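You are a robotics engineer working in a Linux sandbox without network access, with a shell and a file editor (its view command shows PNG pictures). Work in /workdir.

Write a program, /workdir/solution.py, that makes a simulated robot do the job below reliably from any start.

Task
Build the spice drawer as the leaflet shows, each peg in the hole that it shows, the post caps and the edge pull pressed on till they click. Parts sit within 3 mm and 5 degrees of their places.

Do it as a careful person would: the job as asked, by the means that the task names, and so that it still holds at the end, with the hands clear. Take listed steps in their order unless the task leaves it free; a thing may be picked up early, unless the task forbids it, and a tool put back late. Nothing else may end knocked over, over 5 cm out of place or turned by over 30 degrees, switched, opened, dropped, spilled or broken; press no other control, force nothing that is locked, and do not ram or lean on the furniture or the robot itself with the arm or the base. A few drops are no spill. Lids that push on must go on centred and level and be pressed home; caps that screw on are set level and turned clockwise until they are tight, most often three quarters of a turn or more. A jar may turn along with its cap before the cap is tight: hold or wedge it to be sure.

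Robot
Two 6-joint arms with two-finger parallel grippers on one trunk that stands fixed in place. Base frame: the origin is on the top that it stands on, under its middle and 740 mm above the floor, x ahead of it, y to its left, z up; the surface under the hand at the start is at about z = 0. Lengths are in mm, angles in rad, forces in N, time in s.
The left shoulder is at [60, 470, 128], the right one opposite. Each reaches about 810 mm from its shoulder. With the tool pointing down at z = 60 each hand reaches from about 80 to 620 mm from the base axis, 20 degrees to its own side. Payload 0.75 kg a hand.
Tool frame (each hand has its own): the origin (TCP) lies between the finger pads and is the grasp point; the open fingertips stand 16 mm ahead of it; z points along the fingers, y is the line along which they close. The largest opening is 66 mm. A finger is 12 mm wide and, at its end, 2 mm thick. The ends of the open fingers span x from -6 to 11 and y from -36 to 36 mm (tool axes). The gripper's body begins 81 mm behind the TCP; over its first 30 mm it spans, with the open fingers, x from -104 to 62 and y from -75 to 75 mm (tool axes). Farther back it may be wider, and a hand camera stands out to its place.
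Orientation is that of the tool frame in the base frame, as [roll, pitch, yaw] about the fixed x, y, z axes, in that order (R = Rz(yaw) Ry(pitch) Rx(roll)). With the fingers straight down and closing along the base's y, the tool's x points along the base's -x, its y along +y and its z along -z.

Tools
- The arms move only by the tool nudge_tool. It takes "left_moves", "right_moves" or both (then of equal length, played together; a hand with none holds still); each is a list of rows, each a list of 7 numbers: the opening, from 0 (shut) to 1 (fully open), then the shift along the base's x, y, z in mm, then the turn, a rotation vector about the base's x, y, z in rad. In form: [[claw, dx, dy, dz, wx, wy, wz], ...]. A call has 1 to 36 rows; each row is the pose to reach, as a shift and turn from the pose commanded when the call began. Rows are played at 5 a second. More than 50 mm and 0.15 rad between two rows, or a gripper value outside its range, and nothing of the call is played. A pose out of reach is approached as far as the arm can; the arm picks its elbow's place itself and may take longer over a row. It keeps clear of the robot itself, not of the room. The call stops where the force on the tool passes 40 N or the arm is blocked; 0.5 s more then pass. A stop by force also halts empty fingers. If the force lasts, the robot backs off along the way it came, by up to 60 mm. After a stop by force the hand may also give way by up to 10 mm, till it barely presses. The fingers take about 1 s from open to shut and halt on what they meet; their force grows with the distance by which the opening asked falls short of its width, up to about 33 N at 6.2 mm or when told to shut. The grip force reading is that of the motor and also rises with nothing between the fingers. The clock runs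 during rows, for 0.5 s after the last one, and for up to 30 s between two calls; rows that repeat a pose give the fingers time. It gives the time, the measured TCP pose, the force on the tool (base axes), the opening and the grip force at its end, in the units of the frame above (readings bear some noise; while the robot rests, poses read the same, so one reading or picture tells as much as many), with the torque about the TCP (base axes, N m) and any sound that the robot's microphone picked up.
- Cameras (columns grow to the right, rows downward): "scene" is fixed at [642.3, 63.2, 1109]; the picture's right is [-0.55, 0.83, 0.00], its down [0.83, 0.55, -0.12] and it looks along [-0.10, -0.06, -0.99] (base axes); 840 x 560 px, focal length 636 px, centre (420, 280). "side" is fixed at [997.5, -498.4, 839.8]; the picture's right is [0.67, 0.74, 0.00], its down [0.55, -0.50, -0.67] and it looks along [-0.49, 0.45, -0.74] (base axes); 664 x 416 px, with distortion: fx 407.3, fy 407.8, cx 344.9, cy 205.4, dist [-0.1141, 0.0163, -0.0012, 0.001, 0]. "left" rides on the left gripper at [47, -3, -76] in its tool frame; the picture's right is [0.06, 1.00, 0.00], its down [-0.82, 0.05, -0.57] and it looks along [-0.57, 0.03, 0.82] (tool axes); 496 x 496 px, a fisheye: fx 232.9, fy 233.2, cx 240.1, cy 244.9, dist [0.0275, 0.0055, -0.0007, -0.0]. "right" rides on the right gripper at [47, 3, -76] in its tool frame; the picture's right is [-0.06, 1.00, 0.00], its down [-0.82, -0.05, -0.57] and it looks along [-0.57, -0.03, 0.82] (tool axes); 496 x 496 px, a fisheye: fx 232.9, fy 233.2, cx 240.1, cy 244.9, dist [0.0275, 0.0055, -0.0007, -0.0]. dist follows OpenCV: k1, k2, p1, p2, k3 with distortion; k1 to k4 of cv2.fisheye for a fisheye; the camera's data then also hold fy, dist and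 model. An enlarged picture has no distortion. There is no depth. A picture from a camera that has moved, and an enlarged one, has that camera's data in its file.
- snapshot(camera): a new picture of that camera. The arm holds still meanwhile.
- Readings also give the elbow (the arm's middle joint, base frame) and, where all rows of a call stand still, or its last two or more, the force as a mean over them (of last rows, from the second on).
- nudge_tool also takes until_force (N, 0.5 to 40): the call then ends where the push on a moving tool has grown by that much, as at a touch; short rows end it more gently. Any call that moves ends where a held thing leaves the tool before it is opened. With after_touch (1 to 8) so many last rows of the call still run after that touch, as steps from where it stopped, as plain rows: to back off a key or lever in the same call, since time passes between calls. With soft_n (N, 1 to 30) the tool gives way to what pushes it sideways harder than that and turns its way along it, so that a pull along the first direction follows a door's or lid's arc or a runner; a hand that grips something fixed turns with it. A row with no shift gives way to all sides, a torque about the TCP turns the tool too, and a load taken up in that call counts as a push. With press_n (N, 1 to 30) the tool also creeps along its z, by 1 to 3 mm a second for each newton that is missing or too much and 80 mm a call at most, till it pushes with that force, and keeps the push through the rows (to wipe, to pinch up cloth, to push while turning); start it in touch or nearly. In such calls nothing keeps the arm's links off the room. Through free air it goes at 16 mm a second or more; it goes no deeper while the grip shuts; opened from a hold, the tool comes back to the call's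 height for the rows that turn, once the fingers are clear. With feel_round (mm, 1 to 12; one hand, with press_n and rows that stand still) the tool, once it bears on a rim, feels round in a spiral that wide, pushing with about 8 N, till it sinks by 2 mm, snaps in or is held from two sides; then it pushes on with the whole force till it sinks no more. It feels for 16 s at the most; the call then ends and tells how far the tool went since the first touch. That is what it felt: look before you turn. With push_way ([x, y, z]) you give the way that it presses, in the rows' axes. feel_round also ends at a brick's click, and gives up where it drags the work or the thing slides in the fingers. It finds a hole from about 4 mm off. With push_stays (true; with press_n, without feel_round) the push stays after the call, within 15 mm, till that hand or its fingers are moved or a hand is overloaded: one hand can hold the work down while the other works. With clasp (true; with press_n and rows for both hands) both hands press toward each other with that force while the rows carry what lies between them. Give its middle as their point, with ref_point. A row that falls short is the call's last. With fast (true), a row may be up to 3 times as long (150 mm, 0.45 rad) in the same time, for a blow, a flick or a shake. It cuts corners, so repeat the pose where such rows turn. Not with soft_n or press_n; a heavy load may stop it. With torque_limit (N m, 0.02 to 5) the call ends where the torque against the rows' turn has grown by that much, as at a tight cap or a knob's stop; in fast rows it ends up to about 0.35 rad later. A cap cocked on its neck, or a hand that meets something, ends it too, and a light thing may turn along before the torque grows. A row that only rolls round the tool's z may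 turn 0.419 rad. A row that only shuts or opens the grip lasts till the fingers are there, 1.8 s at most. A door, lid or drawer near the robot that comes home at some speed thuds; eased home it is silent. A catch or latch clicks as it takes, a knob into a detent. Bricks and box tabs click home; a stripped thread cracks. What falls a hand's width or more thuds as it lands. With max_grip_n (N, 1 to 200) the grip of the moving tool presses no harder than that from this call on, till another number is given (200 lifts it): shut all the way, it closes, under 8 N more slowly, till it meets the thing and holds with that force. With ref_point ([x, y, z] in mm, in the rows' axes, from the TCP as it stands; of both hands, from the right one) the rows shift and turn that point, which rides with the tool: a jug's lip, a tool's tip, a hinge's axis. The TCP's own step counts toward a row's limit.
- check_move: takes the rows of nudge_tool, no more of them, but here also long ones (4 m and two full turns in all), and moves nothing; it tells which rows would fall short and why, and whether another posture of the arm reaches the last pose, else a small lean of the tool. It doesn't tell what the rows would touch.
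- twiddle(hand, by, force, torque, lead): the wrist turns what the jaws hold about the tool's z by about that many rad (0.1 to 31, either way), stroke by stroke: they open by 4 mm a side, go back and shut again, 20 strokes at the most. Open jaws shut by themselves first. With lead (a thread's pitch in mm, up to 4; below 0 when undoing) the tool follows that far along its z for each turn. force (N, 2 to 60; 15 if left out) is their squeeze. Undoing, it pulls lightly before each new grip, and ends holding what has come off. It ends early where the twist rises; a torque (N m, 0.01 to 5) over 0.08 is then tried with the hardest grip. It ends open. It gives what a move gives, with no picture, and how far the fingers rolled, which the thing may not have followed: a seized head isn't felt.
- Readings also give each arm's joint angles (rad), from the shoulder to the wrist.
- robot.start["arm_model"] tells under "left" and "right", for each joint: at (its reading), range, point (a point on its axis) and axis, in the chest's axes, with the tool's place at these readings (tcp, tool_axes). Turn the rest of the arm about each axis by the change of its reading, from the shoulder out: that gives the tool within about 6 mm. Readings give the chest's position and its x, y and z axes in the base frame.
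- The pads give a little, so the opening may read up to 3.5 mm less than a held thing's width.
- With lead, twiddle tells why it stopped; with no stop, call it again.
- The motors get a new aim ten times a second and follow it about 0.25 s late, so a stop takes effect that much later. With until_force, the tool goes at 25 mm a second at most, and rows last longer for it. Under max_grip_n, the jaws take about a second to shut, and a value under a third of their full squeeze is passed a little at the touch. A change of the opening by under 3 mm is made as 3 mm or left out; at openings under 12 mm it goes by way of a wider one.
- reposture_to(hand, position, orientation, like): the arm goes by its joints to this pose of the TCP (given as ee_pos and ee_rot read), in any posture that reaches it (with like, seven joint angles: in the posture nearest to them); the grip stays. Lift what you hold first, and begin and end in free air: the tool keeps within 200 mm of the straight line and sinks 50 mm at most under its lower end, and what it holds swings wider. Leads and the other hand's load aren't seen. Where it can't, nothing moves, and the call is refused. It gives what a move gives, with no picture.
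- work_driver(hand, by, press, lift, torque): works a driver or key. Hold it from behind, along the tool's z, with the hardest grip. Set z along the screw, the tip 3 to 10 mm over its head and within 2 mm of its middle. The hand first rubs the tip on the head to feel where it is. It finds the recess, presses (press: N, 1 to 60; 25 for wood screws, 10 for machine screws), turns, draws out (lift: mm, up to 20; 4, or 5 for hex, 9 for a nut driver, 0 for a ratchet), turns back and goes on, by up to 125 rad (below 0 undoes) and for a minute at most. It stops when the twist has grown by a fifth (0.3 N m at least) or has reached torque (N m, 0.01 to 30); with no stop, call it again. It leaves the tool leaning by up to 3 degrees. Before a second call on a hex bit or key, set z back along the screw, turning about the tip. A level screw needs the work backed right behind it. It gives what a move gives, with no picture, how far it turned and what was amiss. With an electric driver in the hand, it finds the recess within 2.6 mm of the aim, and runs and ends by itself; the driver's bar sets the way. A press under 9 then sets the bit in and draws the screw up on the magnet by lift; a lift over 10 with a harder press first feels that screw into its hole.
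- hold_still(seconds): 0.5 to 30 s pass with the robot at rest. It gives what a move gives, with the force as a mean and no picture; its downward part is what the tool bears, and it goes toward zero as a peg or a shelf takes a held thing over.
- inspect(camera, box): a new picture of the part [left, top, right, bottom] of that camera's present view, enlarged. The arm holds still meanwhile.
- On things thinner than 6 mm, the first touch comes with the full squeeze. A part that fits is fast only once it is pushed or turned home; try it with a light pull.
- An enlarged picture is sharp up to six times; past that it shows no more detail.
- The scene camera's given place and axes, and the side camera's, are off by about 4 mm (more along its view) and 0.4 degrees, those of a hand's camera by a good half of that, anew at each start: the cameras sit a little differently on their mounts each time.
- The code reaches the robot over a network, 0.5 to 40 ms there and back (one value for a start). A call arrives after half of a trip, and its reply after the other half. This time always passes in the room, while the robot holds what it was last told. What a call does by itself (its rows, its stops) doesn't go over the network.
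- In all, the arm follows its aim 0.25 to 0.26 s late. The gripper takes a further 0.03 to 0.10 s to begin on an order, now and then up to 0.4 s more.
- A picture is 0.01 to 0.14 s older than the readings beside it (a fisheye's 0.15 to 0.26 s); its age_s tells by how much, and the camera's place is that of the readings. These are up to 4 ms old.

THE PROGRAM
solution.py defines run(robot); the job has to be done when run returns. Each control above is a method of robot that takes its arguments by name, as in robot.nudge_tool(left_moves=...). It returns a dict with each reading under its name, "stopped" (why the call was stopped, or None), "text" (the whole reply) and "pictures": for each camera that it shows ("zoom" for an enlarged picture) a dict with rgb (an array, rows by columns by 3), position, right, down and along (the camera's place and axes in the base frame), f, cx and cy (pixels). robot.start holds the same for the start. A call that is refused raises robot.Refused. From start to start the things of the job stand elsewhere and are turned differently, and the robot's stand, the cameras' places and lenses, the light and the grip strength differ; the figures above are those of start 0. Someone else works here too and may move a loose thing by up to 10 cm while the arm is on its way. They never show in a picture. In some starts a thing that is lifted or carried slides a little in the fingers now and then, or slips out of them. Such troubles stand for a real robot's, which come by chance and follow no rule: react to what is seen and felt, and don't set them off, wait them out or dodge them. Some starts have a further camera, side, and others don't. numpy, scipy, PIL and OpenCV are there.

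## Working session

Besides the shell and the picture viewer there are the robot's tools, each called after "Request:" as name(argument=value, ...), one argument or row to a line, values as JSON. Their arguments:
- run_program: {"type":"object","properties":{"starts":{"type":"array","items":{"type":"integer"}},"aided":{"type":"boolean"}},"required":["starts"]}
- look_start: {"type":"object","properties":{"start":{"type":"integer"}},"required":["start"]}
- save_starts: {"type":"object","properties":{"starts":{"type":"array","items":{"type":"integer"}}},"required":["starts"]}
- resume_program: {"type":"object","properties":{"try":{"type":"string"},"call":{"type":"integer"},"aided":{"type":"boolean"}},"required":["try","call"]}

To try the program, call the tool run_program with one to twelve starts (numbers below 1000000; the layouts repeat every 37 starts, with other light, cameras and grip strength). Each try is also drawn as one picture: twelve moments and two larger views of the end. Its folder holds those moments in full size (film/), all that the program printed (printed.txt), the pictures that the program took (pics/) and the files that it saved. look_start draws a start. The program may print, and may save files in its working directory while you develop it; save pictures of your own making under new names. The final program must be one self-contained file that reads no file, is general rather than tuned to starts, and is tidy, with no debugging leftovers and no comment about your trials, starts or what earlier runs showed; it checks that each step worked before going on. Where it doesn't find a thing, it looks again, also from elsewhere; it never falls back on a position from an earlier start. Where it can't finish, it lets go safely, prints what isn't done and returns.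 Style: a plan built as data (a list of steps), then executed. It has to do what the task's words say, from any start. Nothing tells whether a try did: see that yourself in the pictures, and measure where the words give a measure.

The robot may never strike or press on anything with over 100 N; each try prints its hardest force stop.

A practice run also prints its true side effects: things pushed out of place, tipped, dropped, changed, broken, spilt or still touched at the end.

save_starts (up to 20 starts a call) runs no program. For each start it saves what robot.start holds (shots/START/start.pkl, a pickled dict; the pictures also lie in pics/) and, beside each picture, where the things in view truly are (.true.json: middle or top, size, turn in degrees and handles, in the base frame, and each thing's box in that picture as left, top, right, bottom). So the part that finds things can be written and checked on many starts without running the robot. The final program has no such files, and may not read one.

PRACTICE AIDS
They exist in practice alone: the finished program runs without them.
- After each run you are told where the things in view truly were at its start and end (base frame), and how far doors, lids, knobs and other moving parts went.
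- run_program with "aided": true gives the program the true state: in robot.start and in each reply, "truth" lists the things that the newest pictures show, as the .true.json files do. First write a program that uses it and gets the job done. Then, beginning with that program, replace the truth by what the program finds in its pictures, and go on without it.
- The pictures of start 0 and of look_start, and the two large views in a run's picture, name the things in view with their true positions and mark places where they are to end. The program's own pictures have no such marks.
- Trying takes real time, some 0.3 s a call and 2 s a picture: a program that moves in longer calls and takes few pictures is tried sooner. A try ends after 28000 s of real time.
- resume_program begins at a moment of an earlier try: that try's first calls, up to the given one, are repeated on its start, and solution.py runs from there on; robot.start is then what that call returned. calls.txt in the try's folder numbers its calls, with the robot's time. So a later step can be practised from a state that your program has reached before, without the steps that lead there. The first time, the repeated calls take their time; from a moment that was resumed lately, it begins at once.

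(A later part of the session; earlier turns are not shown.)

```bash
cd /workdir && cat src/cell.py src/carry.py
```

```text
# ---------------------------------------------------------------- the robot among its things

TABLE = Blocks.of(box(-300, 1000, -1000, 1000, -100, 0))
ROBOT_FRAME = Blocks.of([box(-80, 90, -70, 70, 0, 1200), box(-80, 170, -330, 330, 0, 90)]
                        + [square(half, 0, top, 60, 470 * side) for side in (-1, 1) for half, top in ((112, 45), (60, 70))])
PARKED = {hand: joints(SHOULDER[hand], tool_pose((300, 500 * side, 320), 0, 0.1)) for hand, side in SIDE.items()}
STANDING, LEANING, EDGE_ON = (4, 4, 0.4, 1.0, 0.3, 3), (3, 3, 0.4, 2, 2, 3), (1, 4, 0.4, 1.0, 0.3, 3)
HELD = (4, 0.8, 4, 0.8, 4, 0.8)
CAMERA_OFF = offset_grid((3, 3), (3, 3), 0, (2.5, 0.5), (2.5, 0.5), (1, 1))
GONE, SEEN, WELL_SEEN = 0.3, 0.45, 0.7


class Thing:
    """A part or a fixture. Its pose is kept in the frame of the thing or arm that holds it."""

    def __init__(self, kind, T, holder=None):
        self.kind, self.fitted, self.score = kind, False, WELL_SEEN
        self.put(T, holder)

    def put(self, T, holder=None):
        self.holder, self.local = holder, squared_up(T if holder is None else inv(holder.T) @ T)

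    @property
    def T(self):
        return self.local if self.holder is None else self.holder.T @ self.local

    @property
    def corners(self):
        return apply(self.T, self.kind.shape.corners)

    @property
    def pivot(self):
        """The frame in which it is apt to shift: between the pads if held, else under its middle, with z as upright as may be."""
        if isinstance(self.holder, Arm):
            return inv(self.local) @ PAD_MIDDLE @ rot_y(np.arctan2(*self.holder.T[2, [0, 2]]))
        return SAME if self.T[2, 2] > 0.9 else inv(self.T) @ pose(apply(self.T, self.kind.shape.middle))


class Cell:
    """The arms, the cameras, and what is known of the things on the table."""

    def __init__(self, robot):
        self.link = Link(robot)
        self.arms = left, right = [Arm(self.link, hand) for hand in SIDE]
        left.other, right.other = right, left
        self.scene = self.link.lenses["scene"].T
        self.things, self.board, self.home, self.wood, self.last_views = [], None, None, {}, []
        self.random = np.random.default_rng(0)

    def add(self, kind, T, holder=None):
        self.things.append(Thing(kind, T, holder))
        return self.things[-1]

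    def forget(self, part):
        part.fitted = False
        self.things.remove(part)

    @property
    def drawer(self):
        """The drawer bottom and all that is fitted to it."""
        return [t for t in self.things if t is self.board or t.fitted]

    @property
    def fixtures(self):
        return [t for t in self.things if t.kind in (BOTTOM_KIND, TRAY_KIND, RACK_KIND)]

    def loose(self, kind):
        return [t for t in self.things if t.kind is kind and not t.fitted]

    def lacks(self, kind):
        return sum(t.kind is kind for t in self.things) < STOCK.count(kind)

    def level(self, point, inset=0.0):
        """The height of the top under a point."""
        for fixture in self.fixtures:
            low, high = fixture.kind.shape.boxes[0]
            if (np.abs(apply(inv(fixture.T), point) - (low + high) / 2) < (high - low) / 2 - inset)[:2].all():
                return fixture.T[2, 3]
        return 0.0

    # ---- keeping clear

    def obstacles(self, *but):
        standing = [t for t in self.things if t not in but and not isinstance(t.holder, Arm)]
        return Blocks.joined([TABLE, ROBOT_FRAME] + [t.kind.shape.blocks.at(t.T, t.kind.margin) for t in standing])

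    @staticmethod
    def bulk(arm, read):
        """The arm's links, hand and load with the joints at these readings."""
        tools = arm.modelled(read, arm.error)
        parts = [link_blocks(arm.shoulder, read + arm.error[:6]).at(SAME), hand_blocks(max(arm.width, 66 * arm.claw), margin=2).at(tools)]
        return Blocks.joined(parts + ([arm.load.kind.shape.blocks.at(tools @ arm.load.local)] if arm.load else []))

    def travel(self, arm, goal):
        """Takes an arm to a tool pose, or to joint readings, by a way that keeps clear of everything."""
        arm.renew_aim()
        arm.stand()
        arm.bias = SAME
        start, goal = arm.meant, goal if goal.ndim == 1 else arm.joints_for(goal)
        fixed = Blocks.joined([self.obstacles(), self.bulk(arm.other, arm.other.read_joints())])
        ends = self.bulk(arm, np.array([start, goal]))
        tight = ends.clearance(fixed, 30.0)

        def shortfall(vias):
            stops = [start, *vias, goal]
            path = np.vstack([np.linspace(a, b, int(np.abs(b - a).max() / 0.04) + 2) for a, b in zip(stops, stops[1:])])
            if (path[:, 4] < min(0.25, start[4], goal[4])).any() or (path < JOINT_LOW).any() or (path > JOINT_HIGH).any():
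                return np.inf
            away = norm(forward(arm.base, path)[:, None, :3, 3] - forward(arm.base, np.array([start, goal]))[:, :3, 3])
            wanted = np.minimum(22, (tight - 3 + 0.12 * away).min(1))
            return (wanted - self.bulk(arm, path).clearance(fixed, 22.0)).max()

        best = (np.inf, [])
        for vias in self.detours(arm, start, goal):
            best = min(best, (shortfall(vias), vias), key=lambda way: way[0])
            if best[0] <= 0:
                break
        if best[0] > 0: log('  travel', arm.hand[0], goal, 'vias', len(best[1]), 'short %.1f' % best[0], tight)  #dev
        if best[0] > 6:
            raise Trouble(f"no clear way for the {arm.hand} arm")
        arm.swing(*best[1], goal)

    def travel_near(self, arm, poses):
        """Travels to the first of the tool poses that is within reach and well clear, or else to the clearest."""
        arm.bias = SAME
        read = arm.joints_for(np.array(poses))
        room = self.bulk(arm, read).clearance(self.obstacles(), 15.0)
        self.travel(arm, read[np.argmax(room - 100 * np.isinf(awkwardness(read + arm.error[:6])) - 100 * (read[:, 2] < 0.35))])

    def detours(self, arm, start, goal):
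        """Lists of postures to pass on the way, the shortest first."""
        def raised(q, height):
            up = arm.joints_for(shifted(arm.modelled(q, arm.error), UP * height))
            return up if np.isfinite(awkwardness(up)) else q - [0, height / norm(forward(arm.base, q)[:2, 3] - arm.base[:2]), 0, 0, 0, 0]

        for first, last in sorted(itertools.product((0, 50, 100, 170), repeat=2), key=sum):
            yield [raised(q, height) for q, height in ((start, first), (goal, last)) if height]
        for _ in range(150):
            first, last = self.random.choice((0, 30, 80, 150), 2)
            middle = start + (goal - start) * self.random.uniform(0.2, 0.8, 6) + self.random.normal([0, -0.3, 0.1, 0, 0, 0], 0.25)
            yield [raised(start, first), middle, raised(goal, last)]

    def back_off(self, arm):
        """Takes a hand straight out from among things: upward, or if empty along its fingers where that is clearer."""
        arm.stand()
        ways = []
        for way in [UP] + ([] if arm.load else [-arm.T[:3, 2]]):
            poses = shifted(arm.T, np.arange(0, 125, 8)[:, None] * way)
            read = arm.joints_for(poses)
            room = self.bulk(arm, read).clearance(self.obstacles(), 8.0)
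            last = np.argmax(room - 100 * (read[:, 2] < min(0.45, read[0, 2])))
            ways.append((room[1:last + 1].min(initial=8.0), last, poses[last]))
        _, last, T = max(ways, key=lambda way: way[0])
        if last:
            arm.go(T, speed=6)

    def park(self, *arms):
        for arm in arms or self.arms:
            if np.abs(arm.read_joints() - PARKED[arm.hand]).max() > 0.1:
                self.travel(arm, PARKED[arm.hand])

    # ---- looking

    def eye(self, camera):
        return next((arm.camera for arm in self.arms if arm.hand == camera), self.scene)

    def sight(self, views, free=(), used=(), sigma=None):
        """Sets up a fit of the free things (each with its spread) and, if sigma is given, the cameras, helped by the used things;
        all else only hides. Gives the sight, and the bodies of the things and of the cameras, these by their names."""
        cameras = {view.camera: Body(None, self.eye(view.camera), sigma) for view in views}

        def body(shape, T, holder, *more):
            carrier = cameras.get(holder.hand) if isinstance(holder, Arm) else None
            return Body(shape, T if carrier is None else inv(carrier.T) @ T, *more, carrier=carrier)

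        things = {t: body(t.kind.shape, t.T, t.holder, free[t] if t in free else None, t in free or t in used, t.pivot) for t in self.things}
        robot = [body(shape, T, arm, None, False) for arm in self.arms for shape, T in arm.shapes]
        return Sight({view: cameras[view.camera] for view in views}, [*things.values(), *robot]), things | cameras

    def from_above(self, free):
        """Fits things in a close-up from the scene camera; gives their bodies, and leaves it to the caller to believe them."""
        sight, bodies = self.sight([self.link.close_up("scene", self.scene, np.vstack([t.corners for t in free]))], free)
        sight.refine((10, 6, 3, 2))
        shown('above', sight, bodies, free, self)  #dev
        return bodies

    def from_hands(self, targets, free, used, offsets=None):
        """Fits things, and the cameras if there are used things to go by, in two pictures from each of the hands: a whole one and
        a close-up of its target points. The free things are first sought at the offsets. Gives the bodies."""
        pairs = [(self.link.picture(arm.hand), self.link.close_up(arm.hand, arm.camera, points, 3.0)) for arm, points in targets.items()]
        self.last_views = [view for pair in pairs for view in pair]
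        dump(self, self.last_views, free, used, offsets)  #dev
        return self.fit_views(pairs, free, used, offsets)  #dev

    def fit_views(self, pairs, free, used, offsets):  #dev
        sight, bodies = self.sight(self.last_views, free, used, (2.5, 2.5, 2.5, 1, 1, 1) if used else None)
        starts = [b.T.copy() for b in sight.free]
        scenery = [b for b in sight.bodies if b.used and b.carrier is None]
        for pair in pairs if used else ():
            camera = sight.views[pair[0]]
            Sight(dict.fromkeys(pair, camera), sight.bodies).only(camera, scenery, sight.search(camera, CAMERA_OFF, pair[0], scenery))
        view, slack = (pairs[0][0], 2) if len(pairs) == 1 else (pairs[1][1], 3)
        for body in [bodies[t] for t in free if offsets is not None]:
            sight.only(body, [body], sight.search(body, offsets, view, [body], slack, keep=4))
        sight.refine((4, 2), starts)
        shown('hand ' + ' '.join(pair[0].camera[0] for pair in pairs), sight, bodies, free, self)  #dev
        for group in ([t for t in used if t not in free], [t for t in used if t is self.board]):
            scores, counts = np.array([(bodies[t].score, bodies[t].count) for t in group]).reshape(-1, 2).T
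            if counts.sum() > 80 and scores @ counts < SEEN * counts.sum():
                raise Trouble("things aren't where they were")
        return bodies

    def believe(self, bodies, things=()):
        """Takes over fitted poses: first those of the hands' cameras, then those of the things."""
        for arm in self.arms:
            if arm.hand in bodies:
                arm.correct(bodies[arm.hand].T)
        for thing in things:
            thing.put(bodies[thing].placed, thing.holder)

    def watch(self, arm, poses):
        """Takes the other hand to where it sees an arm's load from the side as that goes through the poses, and is out of its way."""
        watcher, part = arm.other, arm.load
        watcher.grip(66)
        watcher.bias = SAME
        tools = poses @ inv(part.local)
        swept = [self.bulk(arm, q) for q in arm.joints_for(np.array([arm.T, *tools, tools[-1] @ at(0, 0, -STAND_OFF)]))]
        points = part.kind.shape.points[self.random.permutation(len(part.kind.shape.points))[:60]]
        points = np.array([apply(T, points) for T in poses])
        grid = np.meshgrid(np.arange(0, 360, 15) * DEG, np.arange(30, 81, 12) * DEG, np.arange(4) * np.pi / 2, (0, 0.25), (130, 170, 220, 280, 350))
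        heading, pitch, roll, lean, distance = (a.ravel() for a in grid)
        eyes = tool_pose(points.mean((0, 1)), heading, pitch) @ rot_z(roll) @ pose(-distance[:, None] * UP)
        posts = eyes @ rot_y(lean) @ pose(-HAND_CAMERA)
        cost = awkwardness(watcher.posture(posts)) / 2 + 4 * (1 - np.abs(eyes[:, :3, 2] @ tools[0, :3, 1])) + distance / 150
        posts, cost = posts[np.isfinite(cost)], cost[np.isfinite(cost)]
        room = self.bulk(watcher, watcher.joints_for(posts)).clearance(Blocks.joined([self.obstacles(), *swept]), 40.0)
        cost += 2 * ramp(room, 40, 18) + 100 * ramp(room, 18, -20)
        posts, cost = posts[np.argsort(cost)[:80]], np.sort(cost)[:80]
        standing = [(t.kind.shape, t.T) for t in self.things if not isinstance(t.holder, Arm)]
        screens = [Group(standing + [(arm.shapes[0][0], T)]) for T in tools]
        fingers, lens = watcher.shapes[0][0], self.link.lenses[watcher.hand]
        for (i, T), (screen, P) in itertools.product(enumerate(posts), zip(screens, points)):
            camera = T @ watcher.camera_in_tool
            hidden = screen.hides(camera[:3, 3], P) | fingers.hides(HAND_CAMERA, apply(inv(T), P))
            cost[i] += 6 * (hidden | ~lens.inside(lens.project(apply(inv(camera), P)), 25)).mean() / len(poses)
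        log('  watch %.1f' % cost.min(), (posts[cost.argmin()] @ watcher.camera_in_tool)[:3, 3] - points.mean((0, 1)), 'y', tools[0, :3, 1])  #dev
        self.travel(watcher, posts[cost.argmin()])


# ---------------------------------------------------------------- picking up, passing and carrying

NEARBY, ASIDE = offset_grid((6, 1), (6, 1), (4, 2), 0, 0, (2, 2)), offset_grid(0, (6, 1), (4, 2), 0, 0, (2, 1))
SLID, HELD_OUT = offset_grid((24, 2), 0, (24, 2), 0, (40, 2), 0), offset_grid((8, 1), (8, 1), (8, 1), 0, 0, 0)


def arrive(arm, T, start, tolerance):
    """Comes slowly from start to a tool pose, and once more with its miss made up if that is too large."""
    aim = T
    for _ in range(3):
        arm.go(shifted(start, aim[:3, 3] - T[:3, 3]), speed=12)
        arm.go(aim, speed=5)
        miss = arm.T[:3, 3] - T[:3, 3]
        if (np.abs(miss @ T[:3, :3]) < tolerance).all():
            return
        aim = shifted(aim, -0.5 * miss)


def close_on(arm, part, grip):
    """Shuts the fingers on a part, whose faces then lie flat on the pads."""
    arm.grip(0, rows=2)
    log('  closed', arm.hand[0], arm.width, 'off', vec(inv(arm.T) @ part.T @ grip.G), 'F', arm.reading('grasp_force'))  #dev
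    if not -4 < arm.width - grip.width < 2.5:
        arm.grip(grip.width + PICK_SPREAD)
        arm.stand()
        arm.go(arm.T @ at(0, 0, -STAND_OFF), speed=8)
        raise Trouble(f"the fingers didn't close on the {part.kind.name}")
    arm.stand()
    part.put(arm.T @ small_pose(as_vector(inv(arm.T) @ part.T @ grip.G) * (1, 0, 1, 0, 1, 0)) @ inv(grip.G), arm)
    arm.load, arm.load_width = part, grip.width


def check_hold(arm):
    if not arm.holds:
        raise Trouble(f"the {arm.load.kind.name} slipped out of the fingers")


def reach_for(cell, part, grip):
    """Brings the open fingers round a part."""
    arm = grip.arm
    arm.grip(grip.width + PICK_SPREAD)
    near = part.T @ grip.G @ at(0, 0, -STAND_OFF)
    cell.travel_near(arm, [near @ at(0, 0, -40), shifted(near, 40 * UP), shifted(near @ at(0, 0, -15), 15 * UP), near])
    sigma = EDGE_ON if part.kind.long else LEANING if part.kind in (PEG_KIND, POST_KIND) else STANDING
    for offsets in (ASIDE if part.kind.long else NEARBY, None):
        bodies = cell.from_hands({arm: around((part.T @ grip.G)[:3, 3], 35)}, {part: sigma}, cell.fixtures, offsets)
        if bodies[part].score < SEEN:
            cell.forget(part)
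            raise Trouble(f"the {part.kind.name} isn't where it was")
        cell.believe(bodies, [part])
        if offsets is not None:
            if part.kind in RIBBED_KINDS and turn_about_if_wrong(cell, part, cell.last_views):
                raise Trouble(f"the {part.kind.name} stands the other way round")
            arm.go(part.T @ grip.G @ at(0, 0, -STAND_OFF), speed=12)
    arrive(arm, part.T @ grip.G, part.T @ grip.G @ at(0, 0, -20), (2.0, 2.5, 2.0))


def pick_up(cell, part, grip):
    reach_for(cell, part, grip)
    close_on(grip.arm, part, grip)
    grip.arm.go(shifted(grip.arm.T, UP * LIFT), speed=6)
    check_hold(grip.arm)
    cell.back_off(grip.arm)


def look_at_load(cell, arm, used, points):
    """Has both hands measure how a part lies in the fingers of one, and where it is among the used things."""
    part = arm.load
    check_hold(arm)
    bodies = cell.from_hands({arm: points, arm.other: np.vstack([points, part.corners])}, {part: HELD}, used, SLID)
    if bodies[part].score < SEEN:
        raise Trouble(f"the {part.kind.name} can't be made out in the fingers")
    cell.believe(bodies, [part])


def hold_out(cell, part, meeting):
    cell.travel(part.holder, meeting @ inv(part.local))
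    check_hold(part.holder)


def pass_over(cell, part, meeting, grip):
    giver, taker = part.holder, grip.arm
    hold_out(cell, part, meeting)
    taker.grip(grip.width + PASS_SPREAD)
    near = part.T @ grip.G @ at(0, 0, -STAND_OFF)
    cell.travel_near(taker, [near @ at(0, 0, -35), near @ at(0, 0, -15), near])
    sigma = (1.5, 5, 1.5, 2, 0.7, 2) if part.kind.long else (5, 5, 5, 2, 2, 2)
    for offsets in (HELD_OUT * (0.25, 1, 0.25, 1, 1, 1) if part.kind.long else HELD_OUT, None):
        body = cell.from_hands({taker: around((part.T @ grip.G)[:3, 3], 35)}, {part: sigma}, (), offsets)[part]
        check_hold(giver)
        if body.score < SEEN:
            raise Trouble(f"the {part.kind.name} can't be made out for the hand-over")
        taker.bias = squared_up(part.T @ inv(body.T) @ taker.bias)
        if offsets is not None:
            taker.go(part.T @ grip.G @ at(0, 0, -STAND_OFF + 8), speed=12)
    arrive(taker, part.T @ grip.G, part.T @ grip.G @ at(0, 0, -20), (1.5, 2.5, 1.5))
    close_on(taker, part, grip)
    giver.load = None
    giver.relax()
    giver.grip(giver.load_width + RELEASE_SPREAD, rows=2)
    giver.stand()
    giver.go(giver.T @ at(0, 0, -STAND_OFF - 15), speed=10)
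    check_hold(taker)
    cell.park(giver)


def find_route(cell, step):
    """A part for the step, be it in a hand or at rest, and the way for it to the hand that can fit it."""
    kind, obstacles, ends = step.kind, cell.obstacles(), {}
    for arm in cell.arms:
        ends[arm] = grips_at(arm, kind, cell.board.T @ step.release, step.rise, RELEASE_SPREAD, obstacles, kind.blindness())
        ends[arm].cost += step.strain(arm, cell.board.T, ends[arm].G)
    for arm in cell.arms:
        if arm.load:
            grip = Grips(arm, inv(arm.load.local)[None], np.array([arm.load_width]), np.zeros(1))
            return arm.load, best_route(kind, [Route(step.costs(cell, arm).min(), [grip[0]], [])], [grip], ends, obstacles)
    best = None, Route(np.inf, [], [])
    for most in (1, 3):
        for part in [t for t in cell.loose(kind) if cell.level(t.T[:3, 3]) == cell.board.T[2, 3]] or cell.loose(kind):
            best = min(best, (part, route_from_rest(kind, part.T, ends, cell.obstacles(part), most)), key=lambda way: way[1].cost)
            if best[1].cost < 1:
                break
        if np.isfinite(best[1].cost):
            break
    return best


def fetch(cell, step):
    """Gets a part for the step into the hand that can fit it; gives that arm."""
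    if not cell.loose(step.kind):
        seek(cell, step.kind, find_part)
    part, route = find_route(cell, step)
    if route.meetings and isinstance(part.holder, Arm):
        hold_out(cell, part, route.meetings[0])
        cell.watch(part.holder, part.T[None])
        look_at_load(cell, part.holder, (), part.corners)
        cell.park(part.holder.other)
        part, route = find_route(cell, step)
    if np.isinf(route.cost):
        raise NoWay(f"there is no way to get a {step.kind.name} to its place")
    log(' route %.1f' % route.cost, part.T[:3, 3], [(g.arm.hand[0], g.G[:3, 3], 'h%.0f p%.2f r%d' % (np.arctan2(g.G[1, 2], g.G[0, 2]) / DEG, np.arccos(-g.G[2, 2]), g.G[2, 0] > 0)) for g in route.grips])  #dev
    if not isinstance(part.holder, Arm):
        pick_up(cell, part, route.grips[0])
    for meeting, grip in zip(route.meetings, route.grips[1:]):
        pass_over(cell, part, meeting, grip)
    return part.holder


def set_down(cell, arm):
    """Lays what a hand holds on a free spot of the table, as flat as it can, and lets go of it."""
    part = arm.load
    grid = np.meshgrid(np.arange(200, 651, 50), arm.side * np.arange(100, 551, 50), np.arange(-150, 181, 30) * DEG)
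    x, y, yaw = (a.ravel() for a in grid)
    poses = np.concatenate([pose(np.c_[x, y, 0 * x]) @ rot_z(yaw) @ rest for rest in part.kind.rests + [pose(R=part.T[:3, :3])]])
    poses[:, 2, 3] -= (poses[:, 2, :3] @ part.kind.shape.corners.T).min(1) + poses[:, 2, 3]
    cost = access_cost(arm, poses @ inv(part.local), arm.load_width, LIFT, RELEASE_SPREAD, cell.obstacles())
    room = part.kind.shape.blocks.at(shifted(poses, UP * 20)).clearance(cell.obstacles(), 20.0)
    room = np.minimum(room, part.kind.shape.blocks.at(poses).clearance(Blocks.joined([t.kind.shape.blocks.at(t.T) for t in cell.things if t is not part]), 20.0))
    T = poses[np.argmin(np.minimum(cost, 1e3) + 1e3 * (room < 15) + np.linspace(0, 5, len(poses)))]
    cell.travel(arm, shifted(T, UP * LIFT) @ inv(part.local))
    arm.bear([T @ inv(part.local)], -UP, (0, 0, 0), speed=4)
    release(arm, T)


def release(arm, T, holder=None):
    """Opens the fingers on a part that rests at T, and draws them back."""
    arm.relax()
    arm.load.put(T, holder)
    arm.load = None
    arm.grip(arm.load_width + RELEASE_SPREAD, rows=2)
    arm.go(arm.T @ at(0, 0, -STAND_OFF), speed=7)
```

```bash
cd /workdir && cat src/survey.py src/main.py src/devhooks.py exp/run.py
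```

```text
# ---------------------------------------------------------------- taking stock

LEAFLET_LEAN = rot_y(-29.5 * DEG)
IN_RACK = [(BACK_KIND, at(-100, 0, 0, -90)), (RIBBED_KIND, at(-50, 0, 0, -90)), (PLAIN_KIND, at(0, 0, 0, 90)), (LONG_KIND, at(50, 0, 0, 90)),
           (SHORT_KIND, at(100, -75, 0, 90)), (SHORT_KIND, at(100, 75, 0, 90)), (FRONT_KIND, at(-150, 0, 0, 90))]
ON_TRAY = ([(CAP_KIND, at(40, y, 8.1)) for y in TRAY_ROW] + [(POST_KIND, at(-100, y)) for y in TRAY_ROW]
           + [(PULL_KIND, at(105, 0, 17.2))] + [(PEG_KIND, at(-30, y)) for y in TRAY_ROW])
PLACES = {RACK_KIND: IN_RACK, TRAY_KIND: ON_TRAY}
STOCK = [kind for kind, _ in IN_RACK + ON_TRAY]
LOOKOUTS = [((400, 400, 300), -2.0, 0.1), ((470, 330, 250), -1.2, 0.0), ((400, 440, 250), 0.3, -0.2)]
ON_A_TOP = (8, 8, 0.01, 0.01, 0.01, 3)


def clear_the_view(cell):
    """Lifts each arm from the shoulder and swings it to its own side."""
    for arm in cell.arms:
        q = arm.read_joints()
        reach = norm(arm.T[:2, 3] - arm.base[:2])
        arm.swing(q - [0, max(0.02, (350 - arm.T[2, 3]) / reach), 0, 0, 0, 0], PARKED[arm.hand])
        arm.renew_aim()


def lookouts(cell):
    """Names one camera after another, with the arms placed anew for each view of the table."""
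    cell.park()
    yield "scene"
    for arm in cell.arms:
        for point, heading, pitch in LOOKOUTS:
            cell.travel(arm, tool_pose(np.multiply(point, (1, arm.side, 1)), arm.side * heading, pitch))
            yield from ("scene", arm.hand)
        cell.park(arm)


def seek(cell, kind, finder, *more):
    """Looks from one place after another till the finder gives something."""
    for camera in lookouts(cell):
        found = finder(cell, camera, cell.link.picture(camera), kind, *more)
        if found is not None:
            cell.park()
            return found
    raise Trouble(f"the {kind.name} wasn't found")


def unexplained(cell, camera, view, colour):
    """How much each pixel looks like the colour, leaving out the robot, the known parts and the leaflet."""
    sight, bodies = cell.sight([view])
    known = np.zeros((view.height, view.width), np.uint8)
    for body in set(sight.bodies) - {bodies[t] for t in cell.fixtures}:
        paint(known, view, SAME, body.shape, sight.in_camera(body, view))
    return likeness(view.tint - cell.wood.get(camera, cell.wood["scene"]), colour) * (1 - cv2.dilate(known, np.ones((3, 3))))


def best_fit(cell, camera, shape, poses, sigma, pivot=None, but=()):
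    """Of rough poses of a shape, the one that fits a close-up best, as a body. The things in but hide nothing."""
    found = []
    for T in poses:
        view = cell.link.close_up(camera, cell.eye(camera), apply(T, shape.corners), 4.0)
        sight, bodies = cell.sight([view])
        body = Body(shape, T, sigma, pivot=inv(T) @ pose(apply(T, shape.middle)) if pivot is None else pivot)
        sight.bodies = [b for b in sight.bodies if b not in [bodies[t] for t in but]] + [body]
        sight.best_of(body, sight.search(body, offset_grid((9, 1), (9, 1), 0, 0, 0, (4, 1)), view, [body], slack=3) + [body.T])
        shown('fit ' + camera, sight, {None: body}, [None], cell)  #dev
        found.append(body)
    return max(found, key=lambda body: body.score * ramp(body.count, 0, 25), default=Body(shape, SAME))


def find_board(cell, camera, view, kind):
    """Finds the drawer bottom, and sets the scene camera's pose right by it."""
    board = Body(BOTTOM, spot_board(view, cell.eye(camera)), (20, 20, 0.01, 0.01, 0.01, 5))
    Sight({view: Body(None, cell.eye(camera))}, [board]).refine((5, 3))
    scene = Body(None, cell.scene, (4, 4, 8, 0.4, 0.4, 0.4))
    close = cell.link.close_up("scene", cell.scene, apply(board.T, BOTTOM.corners))
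    if Sight({close: scene}, [board]).refine((12, 6, 3, 2)) < WELL_SEEN:
        return None
    cell.scene, cell.home, cell.wood["scene"] = scene.T, board.T, wood_tint(close, scene.T, board.T)
    return cell.add(kind, board.T)


def follow(cell, fixture):
    """Looks where a fixture stands now, with all that is on it, as it may have been pushed; gives how far it has gone."""
    before, corners = fixture.T, fixture.corners
    things = [t for t in cell.things if fixture in (t, t.holder)]
    group = Group([(t.kind.shape, inv(before) @ t.T) for t in things])
    body = best_fit(cell, "scene", group, [before], ON_A_TOP, SAME, things)
    if body.score < 0.8 * fixture.score or gap(body.T, before)[0] > 5:
        view, rough = cell.link.picture("scene"), Body(group, before)
        poses = Sight({view: Body(None, cell.scene)}, [rough]).search(rough, offset_grid((111, 3), (111, 3), 0, 0, 0, (30, 1.5)), view, [rough])
        body = best_fit(cell, "scene", group, poses + [body.T], ON_A_TOP, SAME, things)
    log('  follow', fixture.kind.name, '%.2f' % body.score, vec(inv(before) @ body.T), 'from home %s' % vec(inv(cell.home) @ body.T) if fixture is cell.board else '')  #dev
    if body.score > SEEN:
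        fixture.put(body.T)
        fixture.score = body.score
    elif fixture is cell.board:
        raise Trouble("the drawer bottom wasn't found again")
    return np.abs(corners - fixture.corners).max()


def find_leaflet(cell, camera, view, kind):
    rough = spot(view, cell.eye(camera), unexplained(cell, camera, view, kind.colour), LEAFLET, turned([LEAFLET_LEAN], range(-15, 16, 3)), 2)
    sheet = best_fit(cell, camera, LEAFLET, [T for _, T in rough], (15, 15, 0.5, 0.2, 1, 3), inv(LEAFLET_LEAN))
    return cell.add(kind, sheet.T) if sheet.score > SEEN else None


def read_leaflet(cell, camera, view, kind):
    """Gives the holes that the leaflet shows for the pegs."""
    sheet = cell.loose(kind)[0].T
    drawing = apply(sheet, [(0, y, z) for y in (70, 185) for z in (0, 100)])
    return read_drawing(cell.link.close_up(camera, cell.eye(camera), drawing), cell.eye(camera), sheet)


def find_holder(cell, camera, view, kind, top, marks):
    """Finds the rack or the tray by the first few parts on it."""
    places = PLACES[kind]
    group = Group([(k.shape, T) for k, T in places[:marks]])
    like = unexplained(cell, camera, view, places[0][0].colour)
    rough = spot(view, cell.eye(camera), like, group, turned([at(0, 0, top)], range(-24, 25, 3)), 3)
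    body = best_fit(cell, camera, Group([(group, SAME), (kind.shape, SAME)]), [T for score, T in rough if score > 0.7 * rough[0][0]], ON_A_TOP)
    return cell.add(kind, body.T) if body.score > SEEN else None


def turn_about_if_wrong(cell, part, views):
    """Turns a ribbed panel end for end in the mind if the pictures clearly show its ribs so; says whether they did."""
    ribs = Shape([b for b in part.kind.shape.boxes if b[1, 2] == RIB_HEIGHT])
    middle = apply(part.T, part.kind.shape.middle * (1, 0, 1))
    ways, evidence = [part.T, turned_about(part.T, middle, np.pi * max(part.T[:3, 1:3].T, key=lambda axis: abs(axis[2])))], []
    for T in ways:
        part.put(T, part.holder)
        sight, _ = cell.sight(views)
        sight.bodies.append(Body(ribs, T, (0.5, 0.5, 0.5, 0.1, 0.1, 0.1)))
        sight.refine((5, 3))
        evidence.append((sight.bodies[-1].score - 0.3) * sight.bodies[-1].count)
    log('  ribs', part.kind.name, np.array(evidence))  #dev
    wrong = evidence[1] > evidence[0] + 10
    part.put(ways[int(wrong)], part.holder)
    return wrong


def find_part(cell, camera, view, kind):
    """Looks all over the table for one more part of a kind, in each way that it can rest."""
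    eye, stances = cell.eye(camera), []
    for rest in kind.rests:
        stances += turned([rest], range(0, 360 // (len(kind.turns) if abs(rest[2, 2]) > 0.9 else 1), 4 if kind.long else 15))
    like = unexplained(cell, camera, view, kind.colour)
    rough = spot(view, eye, like if kind.long else without_long_patches(view, eye, like, 140), kind.shape, stances, 5, level=cell.level)
    body = best_fit(cell, camera, kind.shape, [T for score, T in rough if score > max(0.2, 0.7 * rough[0][0])], (8, 8, 1, 3, 3, 4))
    if body.score * ramp(body.count, 0, 25) < 0.5:
        return None
    ray, corners = apply(body.T, kind.shape.middle) - eye[:3, 3], apply(body.T, kind.shape.corners)
    part = cell.add(kind, shifted(body.T, -ray / ray[2] * min(p[2] - cell.level(p, 4) for p in corners)))
    if kind in RIBBED_KINDS:
        turn_about_if_wrong(cell, part, [cell.link.close_up(camera, eye, around(apply(part.T, kind.shape.middle), 45), 5.0)])
    return part


def check_parts(cell):
    """Looks for each part where it was last, and in the empty places of the tray and the rack; forgets those that aren't there."""
    for fixture in cell.fixtures:
        for kind, place in PLACES.get(fixture.kind, ()):
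            if cell.lacks(kind) and all(gap(fixture.T @ place, t.T)[0] > 15 for t in cell.things if t.kind is kind):
                cell.add(kind, fixture.T @ place, fixture)
    parts = [t for t in cell.things if t.kind in STOCK and not isinstance(t.holder, Arm)]
    while parts:
        near = [t for t in parts if t.holder is parts[0].holder and gap(t.T, parts[0].T)[0] < 350]
        bodies = cell.from_above({part: (1, 1, 0.2, 0.3, 0.3, 1) for part in near})
        for part in near:
            parts.remove(part)
            if bodies[part].score < (GONE if part.fitted else SEEN) and bodies[part].count > 5:
                cell.forget(part)
            elif not part.fitted:
                part.put(bodies[part].T, part.holder)


def look_round(cell):
    """Takes stock of the fixtures and the parts from above."""
    for fixture in cell.fixtures:
        follow(cell, fixture)
    check_parts(cell)
    for kind in STOCK:
        if cell.lacks(kind):
            find_part(cell, "scene", cell.link.picture("scene"), kind)


def sight_board(cell, arm):
    """Has a hand look at the drawer bottom and the tray, and learn from it where it truly is."""
    view = cell.link.picture(arm.hand)
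    sight, bodies = cell.sight([view], (), [t for t in cell.things if t.kind in (BOTTOM_KIND, TRAY_KIND, PEG_KIND)], (15, 15, 15, 4, 4, 4))
    camera, seen = bodies[arm.hand], [b for b in sight.bodies if b.used]
    grid = offset_grid(0, 0, (8, 8), (4, 0.7), (4, 0.7), (3, 1)) if arm.sightings else offset_grid(0, 0, (15, 15), (11, 1), (11, 1), (8, 2))
    share = sight.best_of(camera, sight.search(camera, grid, view, seen, slack=3, keep=3 if arm.sightings else 8) + [camera.T], (12, 8, 4, 2))
    shown('cal', sight, bodies, [], cell)  #dev
    if share > 0.5:
        before = arm.camera  #dev
        arm.learn(camera.T, camera.spread)
        cell.wood[arm.hand] = wood_tint(view, camera.T, cell.board.T)
        log('  cal %.2f' % share, vec(inv(before) @ camera.T), vec(inv(arm.camera) @ camera.T))  #dev


def sight_fingers(cell, arm):
    """Has a hand look at its own open fingers, to learn where its camera sits."""
    view = cell.link.picture(arm.hand)
    mount, fingers = Body(None, arm.mount, (2.3, 2.3, 2.3, 0.1, 0.1, 0.1)), Body(OPEN_FINGERS, SAME)
    sight = Sight({view: mount}, [fingers])
    if sight.best_of(mount, sight.search(mount, offset_grid((6, 0.7), (6, 0.7), (6, 1.5), 0, 0, 0), view, [fingers], slack=1), (4, 3, 2)) > 0.7:
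        log('mount', as_vector(inv(arm.mount) @ mount.T), fingers.score)  #dev
        arm.mount = mount.T


def calibrate(cell, arm):
    """Learns how an arm's readings err, from looks at the drawer bottom from a few sides."""
    side, arm.error, arm.sightings = arm.side, np.zeros(15), []
    for offset, heading, pitch in [((10, 110, 190), -0.6, 0.45), ((-30, 60, 140), -1.4, 0.6), ((40, 110, 120), -0.3, 0.8), ((20, 60, 110), -0.9, 0.75)]:
        T = tool_pose(cell.board.T[:3, 3] + np.multiply(offset, (1, side, 1)), side * heading, pitch)
        while arm.posture(T)[2] < 0.95:
            T = shifted(T, (-5, 5 * side, 0))
        cell.travel(arm, T)
        if not arm.sightings:
            sight_fingers(cell, arm)
        sight_board(cell, arm)
    cell.park(arm)
    if follow(cell, cell.board) > 3 or len(arm.sightings) < 2:
        raise Trouble(f"the {arm.hand} hand didn't get a steady view of the drawer bottom")


# ---------------------------------------------------------------- the job

ATTEMPTS = 6


@dataclass
class Chore:
    """A step that fits no part."""
    aim: str
    action: object
    done: bool = False

    def __str__(self):
        return self.aim

    def do(self, cell):
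        self.action(cell)
        self.done = True


def plan(holes):
    """The leaflet's steps; places are in the frame of the drawer bottom, with x to its front."""
    corners = [at(108, -128), at(108, 128, 0, 90), at(-108, -128, 0, -90), at(-108, 128, 0, 180)]
    uprights = [Step(PEG_KIND, at(x, y), push_in, (11.2,)) for x, y in holes] + [Step(POST_KIND, corner, push_in, (13.7,)) for corner in corners]
    rest = [Step(RIBBED_KIND, at(0, -128), slide_in, (80,)),
            Step(PLAIN_KIND, at(0, 128), slide_in, (80,)),
            Step(FRONT_KIND, at(108, 0, 0, 90), slide_in, (80,)),
            Step(BACK_KIND, at(-108, 0, 0, -90), slide_in, (80,)),
            Step(LONG_KIND, at(-2.5, 0, 0, 180), slide_in, (70, 52), drop=10),
            *[Step(SHORT_KIND, at(x, -64, 0, 90), slide_in, (70, 53), drop=10) for x in (-35, 35)],
            *[Step(CAP_KIND, shifted(corner, UP * POST_HEIGHT), cap_on, (8,), dip=10 * DEG) for corner in corners],
            Step(PULL_KIND, at(108, 0, NOTCH_HEIGHT), pull_on, (10,), dip=5 * DEG)]
    return [*uprights, Chore("the drawer within reach", lambda cell: bring_within_reach(cell, rest)), *rest, Chore("a last look", look_round)]


def take_stock(cell):
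    """Finds everything on the table and calibrates the arms; gives the holes for the pegs."""
    clear_the_view(cell)
    cell.board = seek(cell, BOTTOM_KIND, find_board)
    seek(cell, LEAFLET_KIND, find_leaflet)
    seek(cell, RACK_KIND, find_holder, RACK_TOP, 3)
    seek(cell, TRAY_KIND, find_holder, TRAY_TOP, 8)
    look_round(cell)
    for arm in cell.arms:
        insist(cell, calibrate, arm)
    for kind in STOCK:
        if cell.lacks(kind):
            seek(cell, kind, find_part)
    return seek(cell, LEAFLET_KIND, read_leaflet)


def withdraw(cell):
    """Takes the strain off the arms and brings them out of the way, with what they still hold."""
    for arm in cell.arms:
        arm.relax()
        if arm.load and not arm.holds:
            cell.forget(arm.load)
            arm.load = None
        if not arm.load and arm.width > 66 * arm.claw + 2:
            arm.grip(arm.width + RELEASE_SPREAD, rows=2)
        cell.back_off(arm)
    cell.park()


def insist(cell, action, *more):
    """Tries an action till it works, taking stock anew after each trouble."""
    for attempt in range(1, ATTEMPTS + 1):
        try:
            if attempt > 1:
                withdraw(cell)
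                look_round(cell)
            return action(cell, *more)
        except Trouble as trouble:
            log('TROUBLE', trouble, 'call', CALLS[0])  #dev
            if attempt == ATTEMPTS:
                raise
            print(f"Trying again, as {trouble}.")


def advance(cell, steps):
    """Does the first step that isn't done; that may be an earlier one whose part has come loose."""
    step = next(step for step in steps if not step.done)
    if any(arm.load and arm.load.kind is not getattr(step, "kind", None) for arm in cell.arms):
        let_go(cell)
    try:
        step.do(cell)
    except NoWay:
        let_go(cell)
        bring_within_reach(cell, [s for s in steps if isinstance(s, Step)])
        raise


def let_go(cell):
    withdraw(cell)
    for arm in cell.arms:
        if arm.load:
            set_down(cell, arm)
    cell.park()


def run(robot):
    cell, steps = Cell(robot), None
    try:
        steps = plan(take_stock(cell))
        for _ in range(len(steps) + ATTEMPTS):
            if not all(step.done for step in steps):
                insist(cell, advance, steps)
    except Trouble as trouble:
        print(f"Stopped, as {trouble}.")
        try:
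            let_go(cell)
        except Trouble as more:
            print(f"The hands couldn't be cleared, as {more}.")
    undone = ["the whole drawer"] if steps is None else [str(step) for step in steps if not step.done]
    print("Not done: " + "; ".join(undone) if undone else "The spice drawer is built.")

import pickle, os, time, traceback
np.set_printoptions(precision=1, suppress=True, linewidth=220)
LOG=open(os.environ.get('DEVLOG','log.txt'),'w'); T0=time.time(); CALLS=[0]; SHOT=[0]; PICDIR=os.environ.get('DEVPIC','seen'); os.makedirs(PICDIR,exist_ok=True)
TRUTH=[]
def log(*a): print(*a,file=LOG,flush=True)
def vec(T): d=as_vector(T); return np.r_[d[:3],d[3:]/DEG]
def called(name,arguments,reply):
    CALLS[0]+=1
    if reply.get('truth'): TRUTH[:]=reply['truth']
    extra=[l[:260] for l in reply['text'].split('\n') if l.strip() and not l.startswith(('left_','right_','time','chest','Picture','picture'))]
    if name not in('snapshot','inspect') and (reply.get('stopped') or any(k in reply['text'] for k in('ound','click','thud'))): log('   !',CALLS[0],name,extra)
def overlay(sight,view,scale=1):
    im=np.ascontiguousarray((255*(view.rgb[...,::-1]/255.)**.7).astype(np.uint8))
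    if scale!=1: im=cv2.resize(im,None,fx=scale,fy=scale,interpolation=cv2.INTER_CUBIC)
    for b in sight.bodies:
        if not b.used: continue
        P,D=sight.outline(b,view,6/scale)
        if not len(P): continue
        _,uv,n=sight.normals(b,view,P,D); pl,st=sight.steps(view,uv,n,3)
        for p,o in zip(uv,((st>FAINT*1.5)&(np.abs(pl)<1.3)).any(1)):
            q=np.round((p+.5)*scale-.5).astype(int); im[q[1]:q[1]+2,q[0]:q[0]+2]=(0,255,0) if o else (255,0,255)
    return im
def shown(tag,sight,bodies,free,cell):
    SHOT[0]+=1; ims=[overlay(sight,v,1 if v.width>600 or len(sight.views)>2 else 1.3) for v in sight.views]
    cv2.imwrite('%s/%03d.jpg'%(PICDIR,SHOT[0]),np.hstack(ims),[1,85])
    txt=[]
    for t,b in bodies.items():
        if isinstance(t,str):
            if b.sigma is not None: txt.append('cam%s %s'%(t[0],vec(inv(cell.eye(t))@b.T)))
        elif b.used and t is None: txt.append('%.2f/%d %s'%(b.score,b.count,vec(b.T)))
        elif b.used and b.count:
            s='%s %.2f/%d'%(t.kind.name.split()[0],b.score,b.count)
            if t not in free and t.kind is not BOTTOM_KIND and (b.score>.4 or b.count<40): continue
            if t in free:
                before=inv(t.holder.camera_in_tool)@t.local if b.carrier else t.T; s+=' %s'%vec(inv(before@b.pivot)@b.T@b.pivot)
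                s+=truly(t,b.placed)
            txt.append(s)
    log('  #%d'%SHOT[0],tag,*txt)
KINDS={k.name:k for k in list(globals().values()) if isinstance(k,Kind)}
ARM_KEYS='mount error sightings bias aim meant aim_known trim push lead claw load_width'.split()
def snapshot_state(cell):
    def ref(h): return None if h is None else h.hand if isinstance(h,Arm) else cell.things.index(h)
    return dict(things=[(t.kind.name,t.local,ref(t.holder),t.fitted) for t in cell.things],board=ref(cell.board),scene=cell.scene,wood=cell.wood,home=cell.home,calls=CALLS[0],
        now={k:v for k,v in cell.link.now.items() if k not in('pictures','text','arm_model','truth')},
        lenses={k:dict(v.__dict__,cache={},rgb=None) for k,v in cell.link.lenses.items()},
        arms={h:dict({k:getattr(a,k) for k in ARM_KEYS},load=ref(a.load)) for h,a in zip(SIDE,cell.arms)})
def checkpoint(cell,tag,**extra):
    pickle.dump(dict(snapshot_state(cell),extra=extra),open('cp_%s.pkl'%tag,'wb'))
    log('== checkpoint',tag,'call',CALLS[0],'robot time',cell.link.now['time'],'real %.0f'%(time.time()-T0),'cpu %.0f'%time.process_time())
def dump(cell,views,free,used,offsets):
    if os.environ.get('DEVLOG'): return
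    import hashlib; ix=cell.things.index
    pickle.dump(dict(snapshot_state(cell),views=[dict(v.__dict__,cache={},rgb=hashlib.md5(np.ascontiguousarray(v.rgb).tobytes()).hexdigest()) for v in views],
        free={ix(t):s for t,s in free.items()},used=[ix(t) for t in used],offsets=next((k for k,v in globals().items() if v is offsets and v is not None),None)),open('%s/%03d.pkl'%(PICDIR,SHOT[0]+1),'wb'))
def restore(robot,path):
    d=pickle.load(open(path,'rb')); cell=Cell.__new__(Cell); L=cell.link=Link.__new__(Link); L.robot=robot; L.now=dict(robot.start if robot else d['now']); L.lenses={}
    for k,v in d['lenses'].items(): L.lenses[k]=View.__new__(View); L.lenses[k].__dict__.update(v)
    cell.arms=[Arm(L,h) for h in SIDE]; arms=dict(zip(SIDE,cell.arms)); cell.arms[0].other,cell.arms[1].other=cell.arms[::-1]; cell.scene,cell.wood,cell.random=d['scene'],d['wood'],np.random.default_rng(0); CALLS[0]=d['calls']
    cell.things=[Thing(KINDS[k],T) for k,T,_,_ in d['things']]
    def ref(h): return None if h is None else arms[h] if isinstance(h,str) else cell.things[h]
    for t,(_,_,h,f) in zip(cell.things,d['things']): t.holder,t.fitted=ref(h),f
    for h,a in arms.items(): a.__dict__.update(d['arms'][h]); a.load=ref(a.load)
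    cell.board=ref(d['board']); cell.home=d.get('home',cell.board.T); cell.last_views=[]
    if not isinstance(cell.wood,dict): cell.wood={'scene':cell.wood}
    return cell,d.get('extra',d)
MISSES=[]
def missed(arm,miss):
    d=(jacobian(arm.meant)@miss)[:3]; MISSES.append((arm.hand,arm.load.kind.name if arm.load else '',arm.meant,miss,arm.trim,d))
    if norm(d)>3.5: log('   miss',arm.hand[0],d,(miss*1e3).round())
def truly(t,W):
    same=[x for x in TRUTH if t.kind.name in x['name']]
    if not same: return ''
    m=apply(W,t.kind.shape.middle); x=min(same,key=lambda x:norm(x['centre']-m))
    return ' err%s'%(m-x['centre'])

def run(robot):
    try:
        if RESUME: cell,extra=restore(robot,RESUME); holes,first=extra['holes'],extra['next']
        else:
            cell=Cell(robot); holes=take_stock(cell); first=0; checkpoint(cell,'00',holes=holes,next=0)
            log('holes',holes); log('things',*[(t.kind.name,apply(t.T,t.kind.shape.middle)) for t in cell.things if t.kind in (PEG_KIND,FRONT_KIND)])
        steps=plan(holes)
        for step in steps[:first]:
            if isinstance(step,Step): step.part=min([t for t in cell.things if t.kind is step.kind and t.fitted],key=lambda t:gap(t.local,step.place)[0])
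            else: step.done=True
        def first_undone(): return next((i for i,s in enumerate(steps) if not s.done),99)
        for _ in range(30):
            i=first_undone()
            if i>=LAST: break
            log('STEP',i,steps[i])
            insist(cell,advance,steps)
            checkpoint(cell,'%02d'%first_undone(),holes=holes,next=first_undone())
        print('reached',first_undone())
    except Exception: log(traceback.format_exc()); print(traceback.format_exc()[-300:])
    pickle.dump(MISSES,open('misses.pkl','wb'))
```

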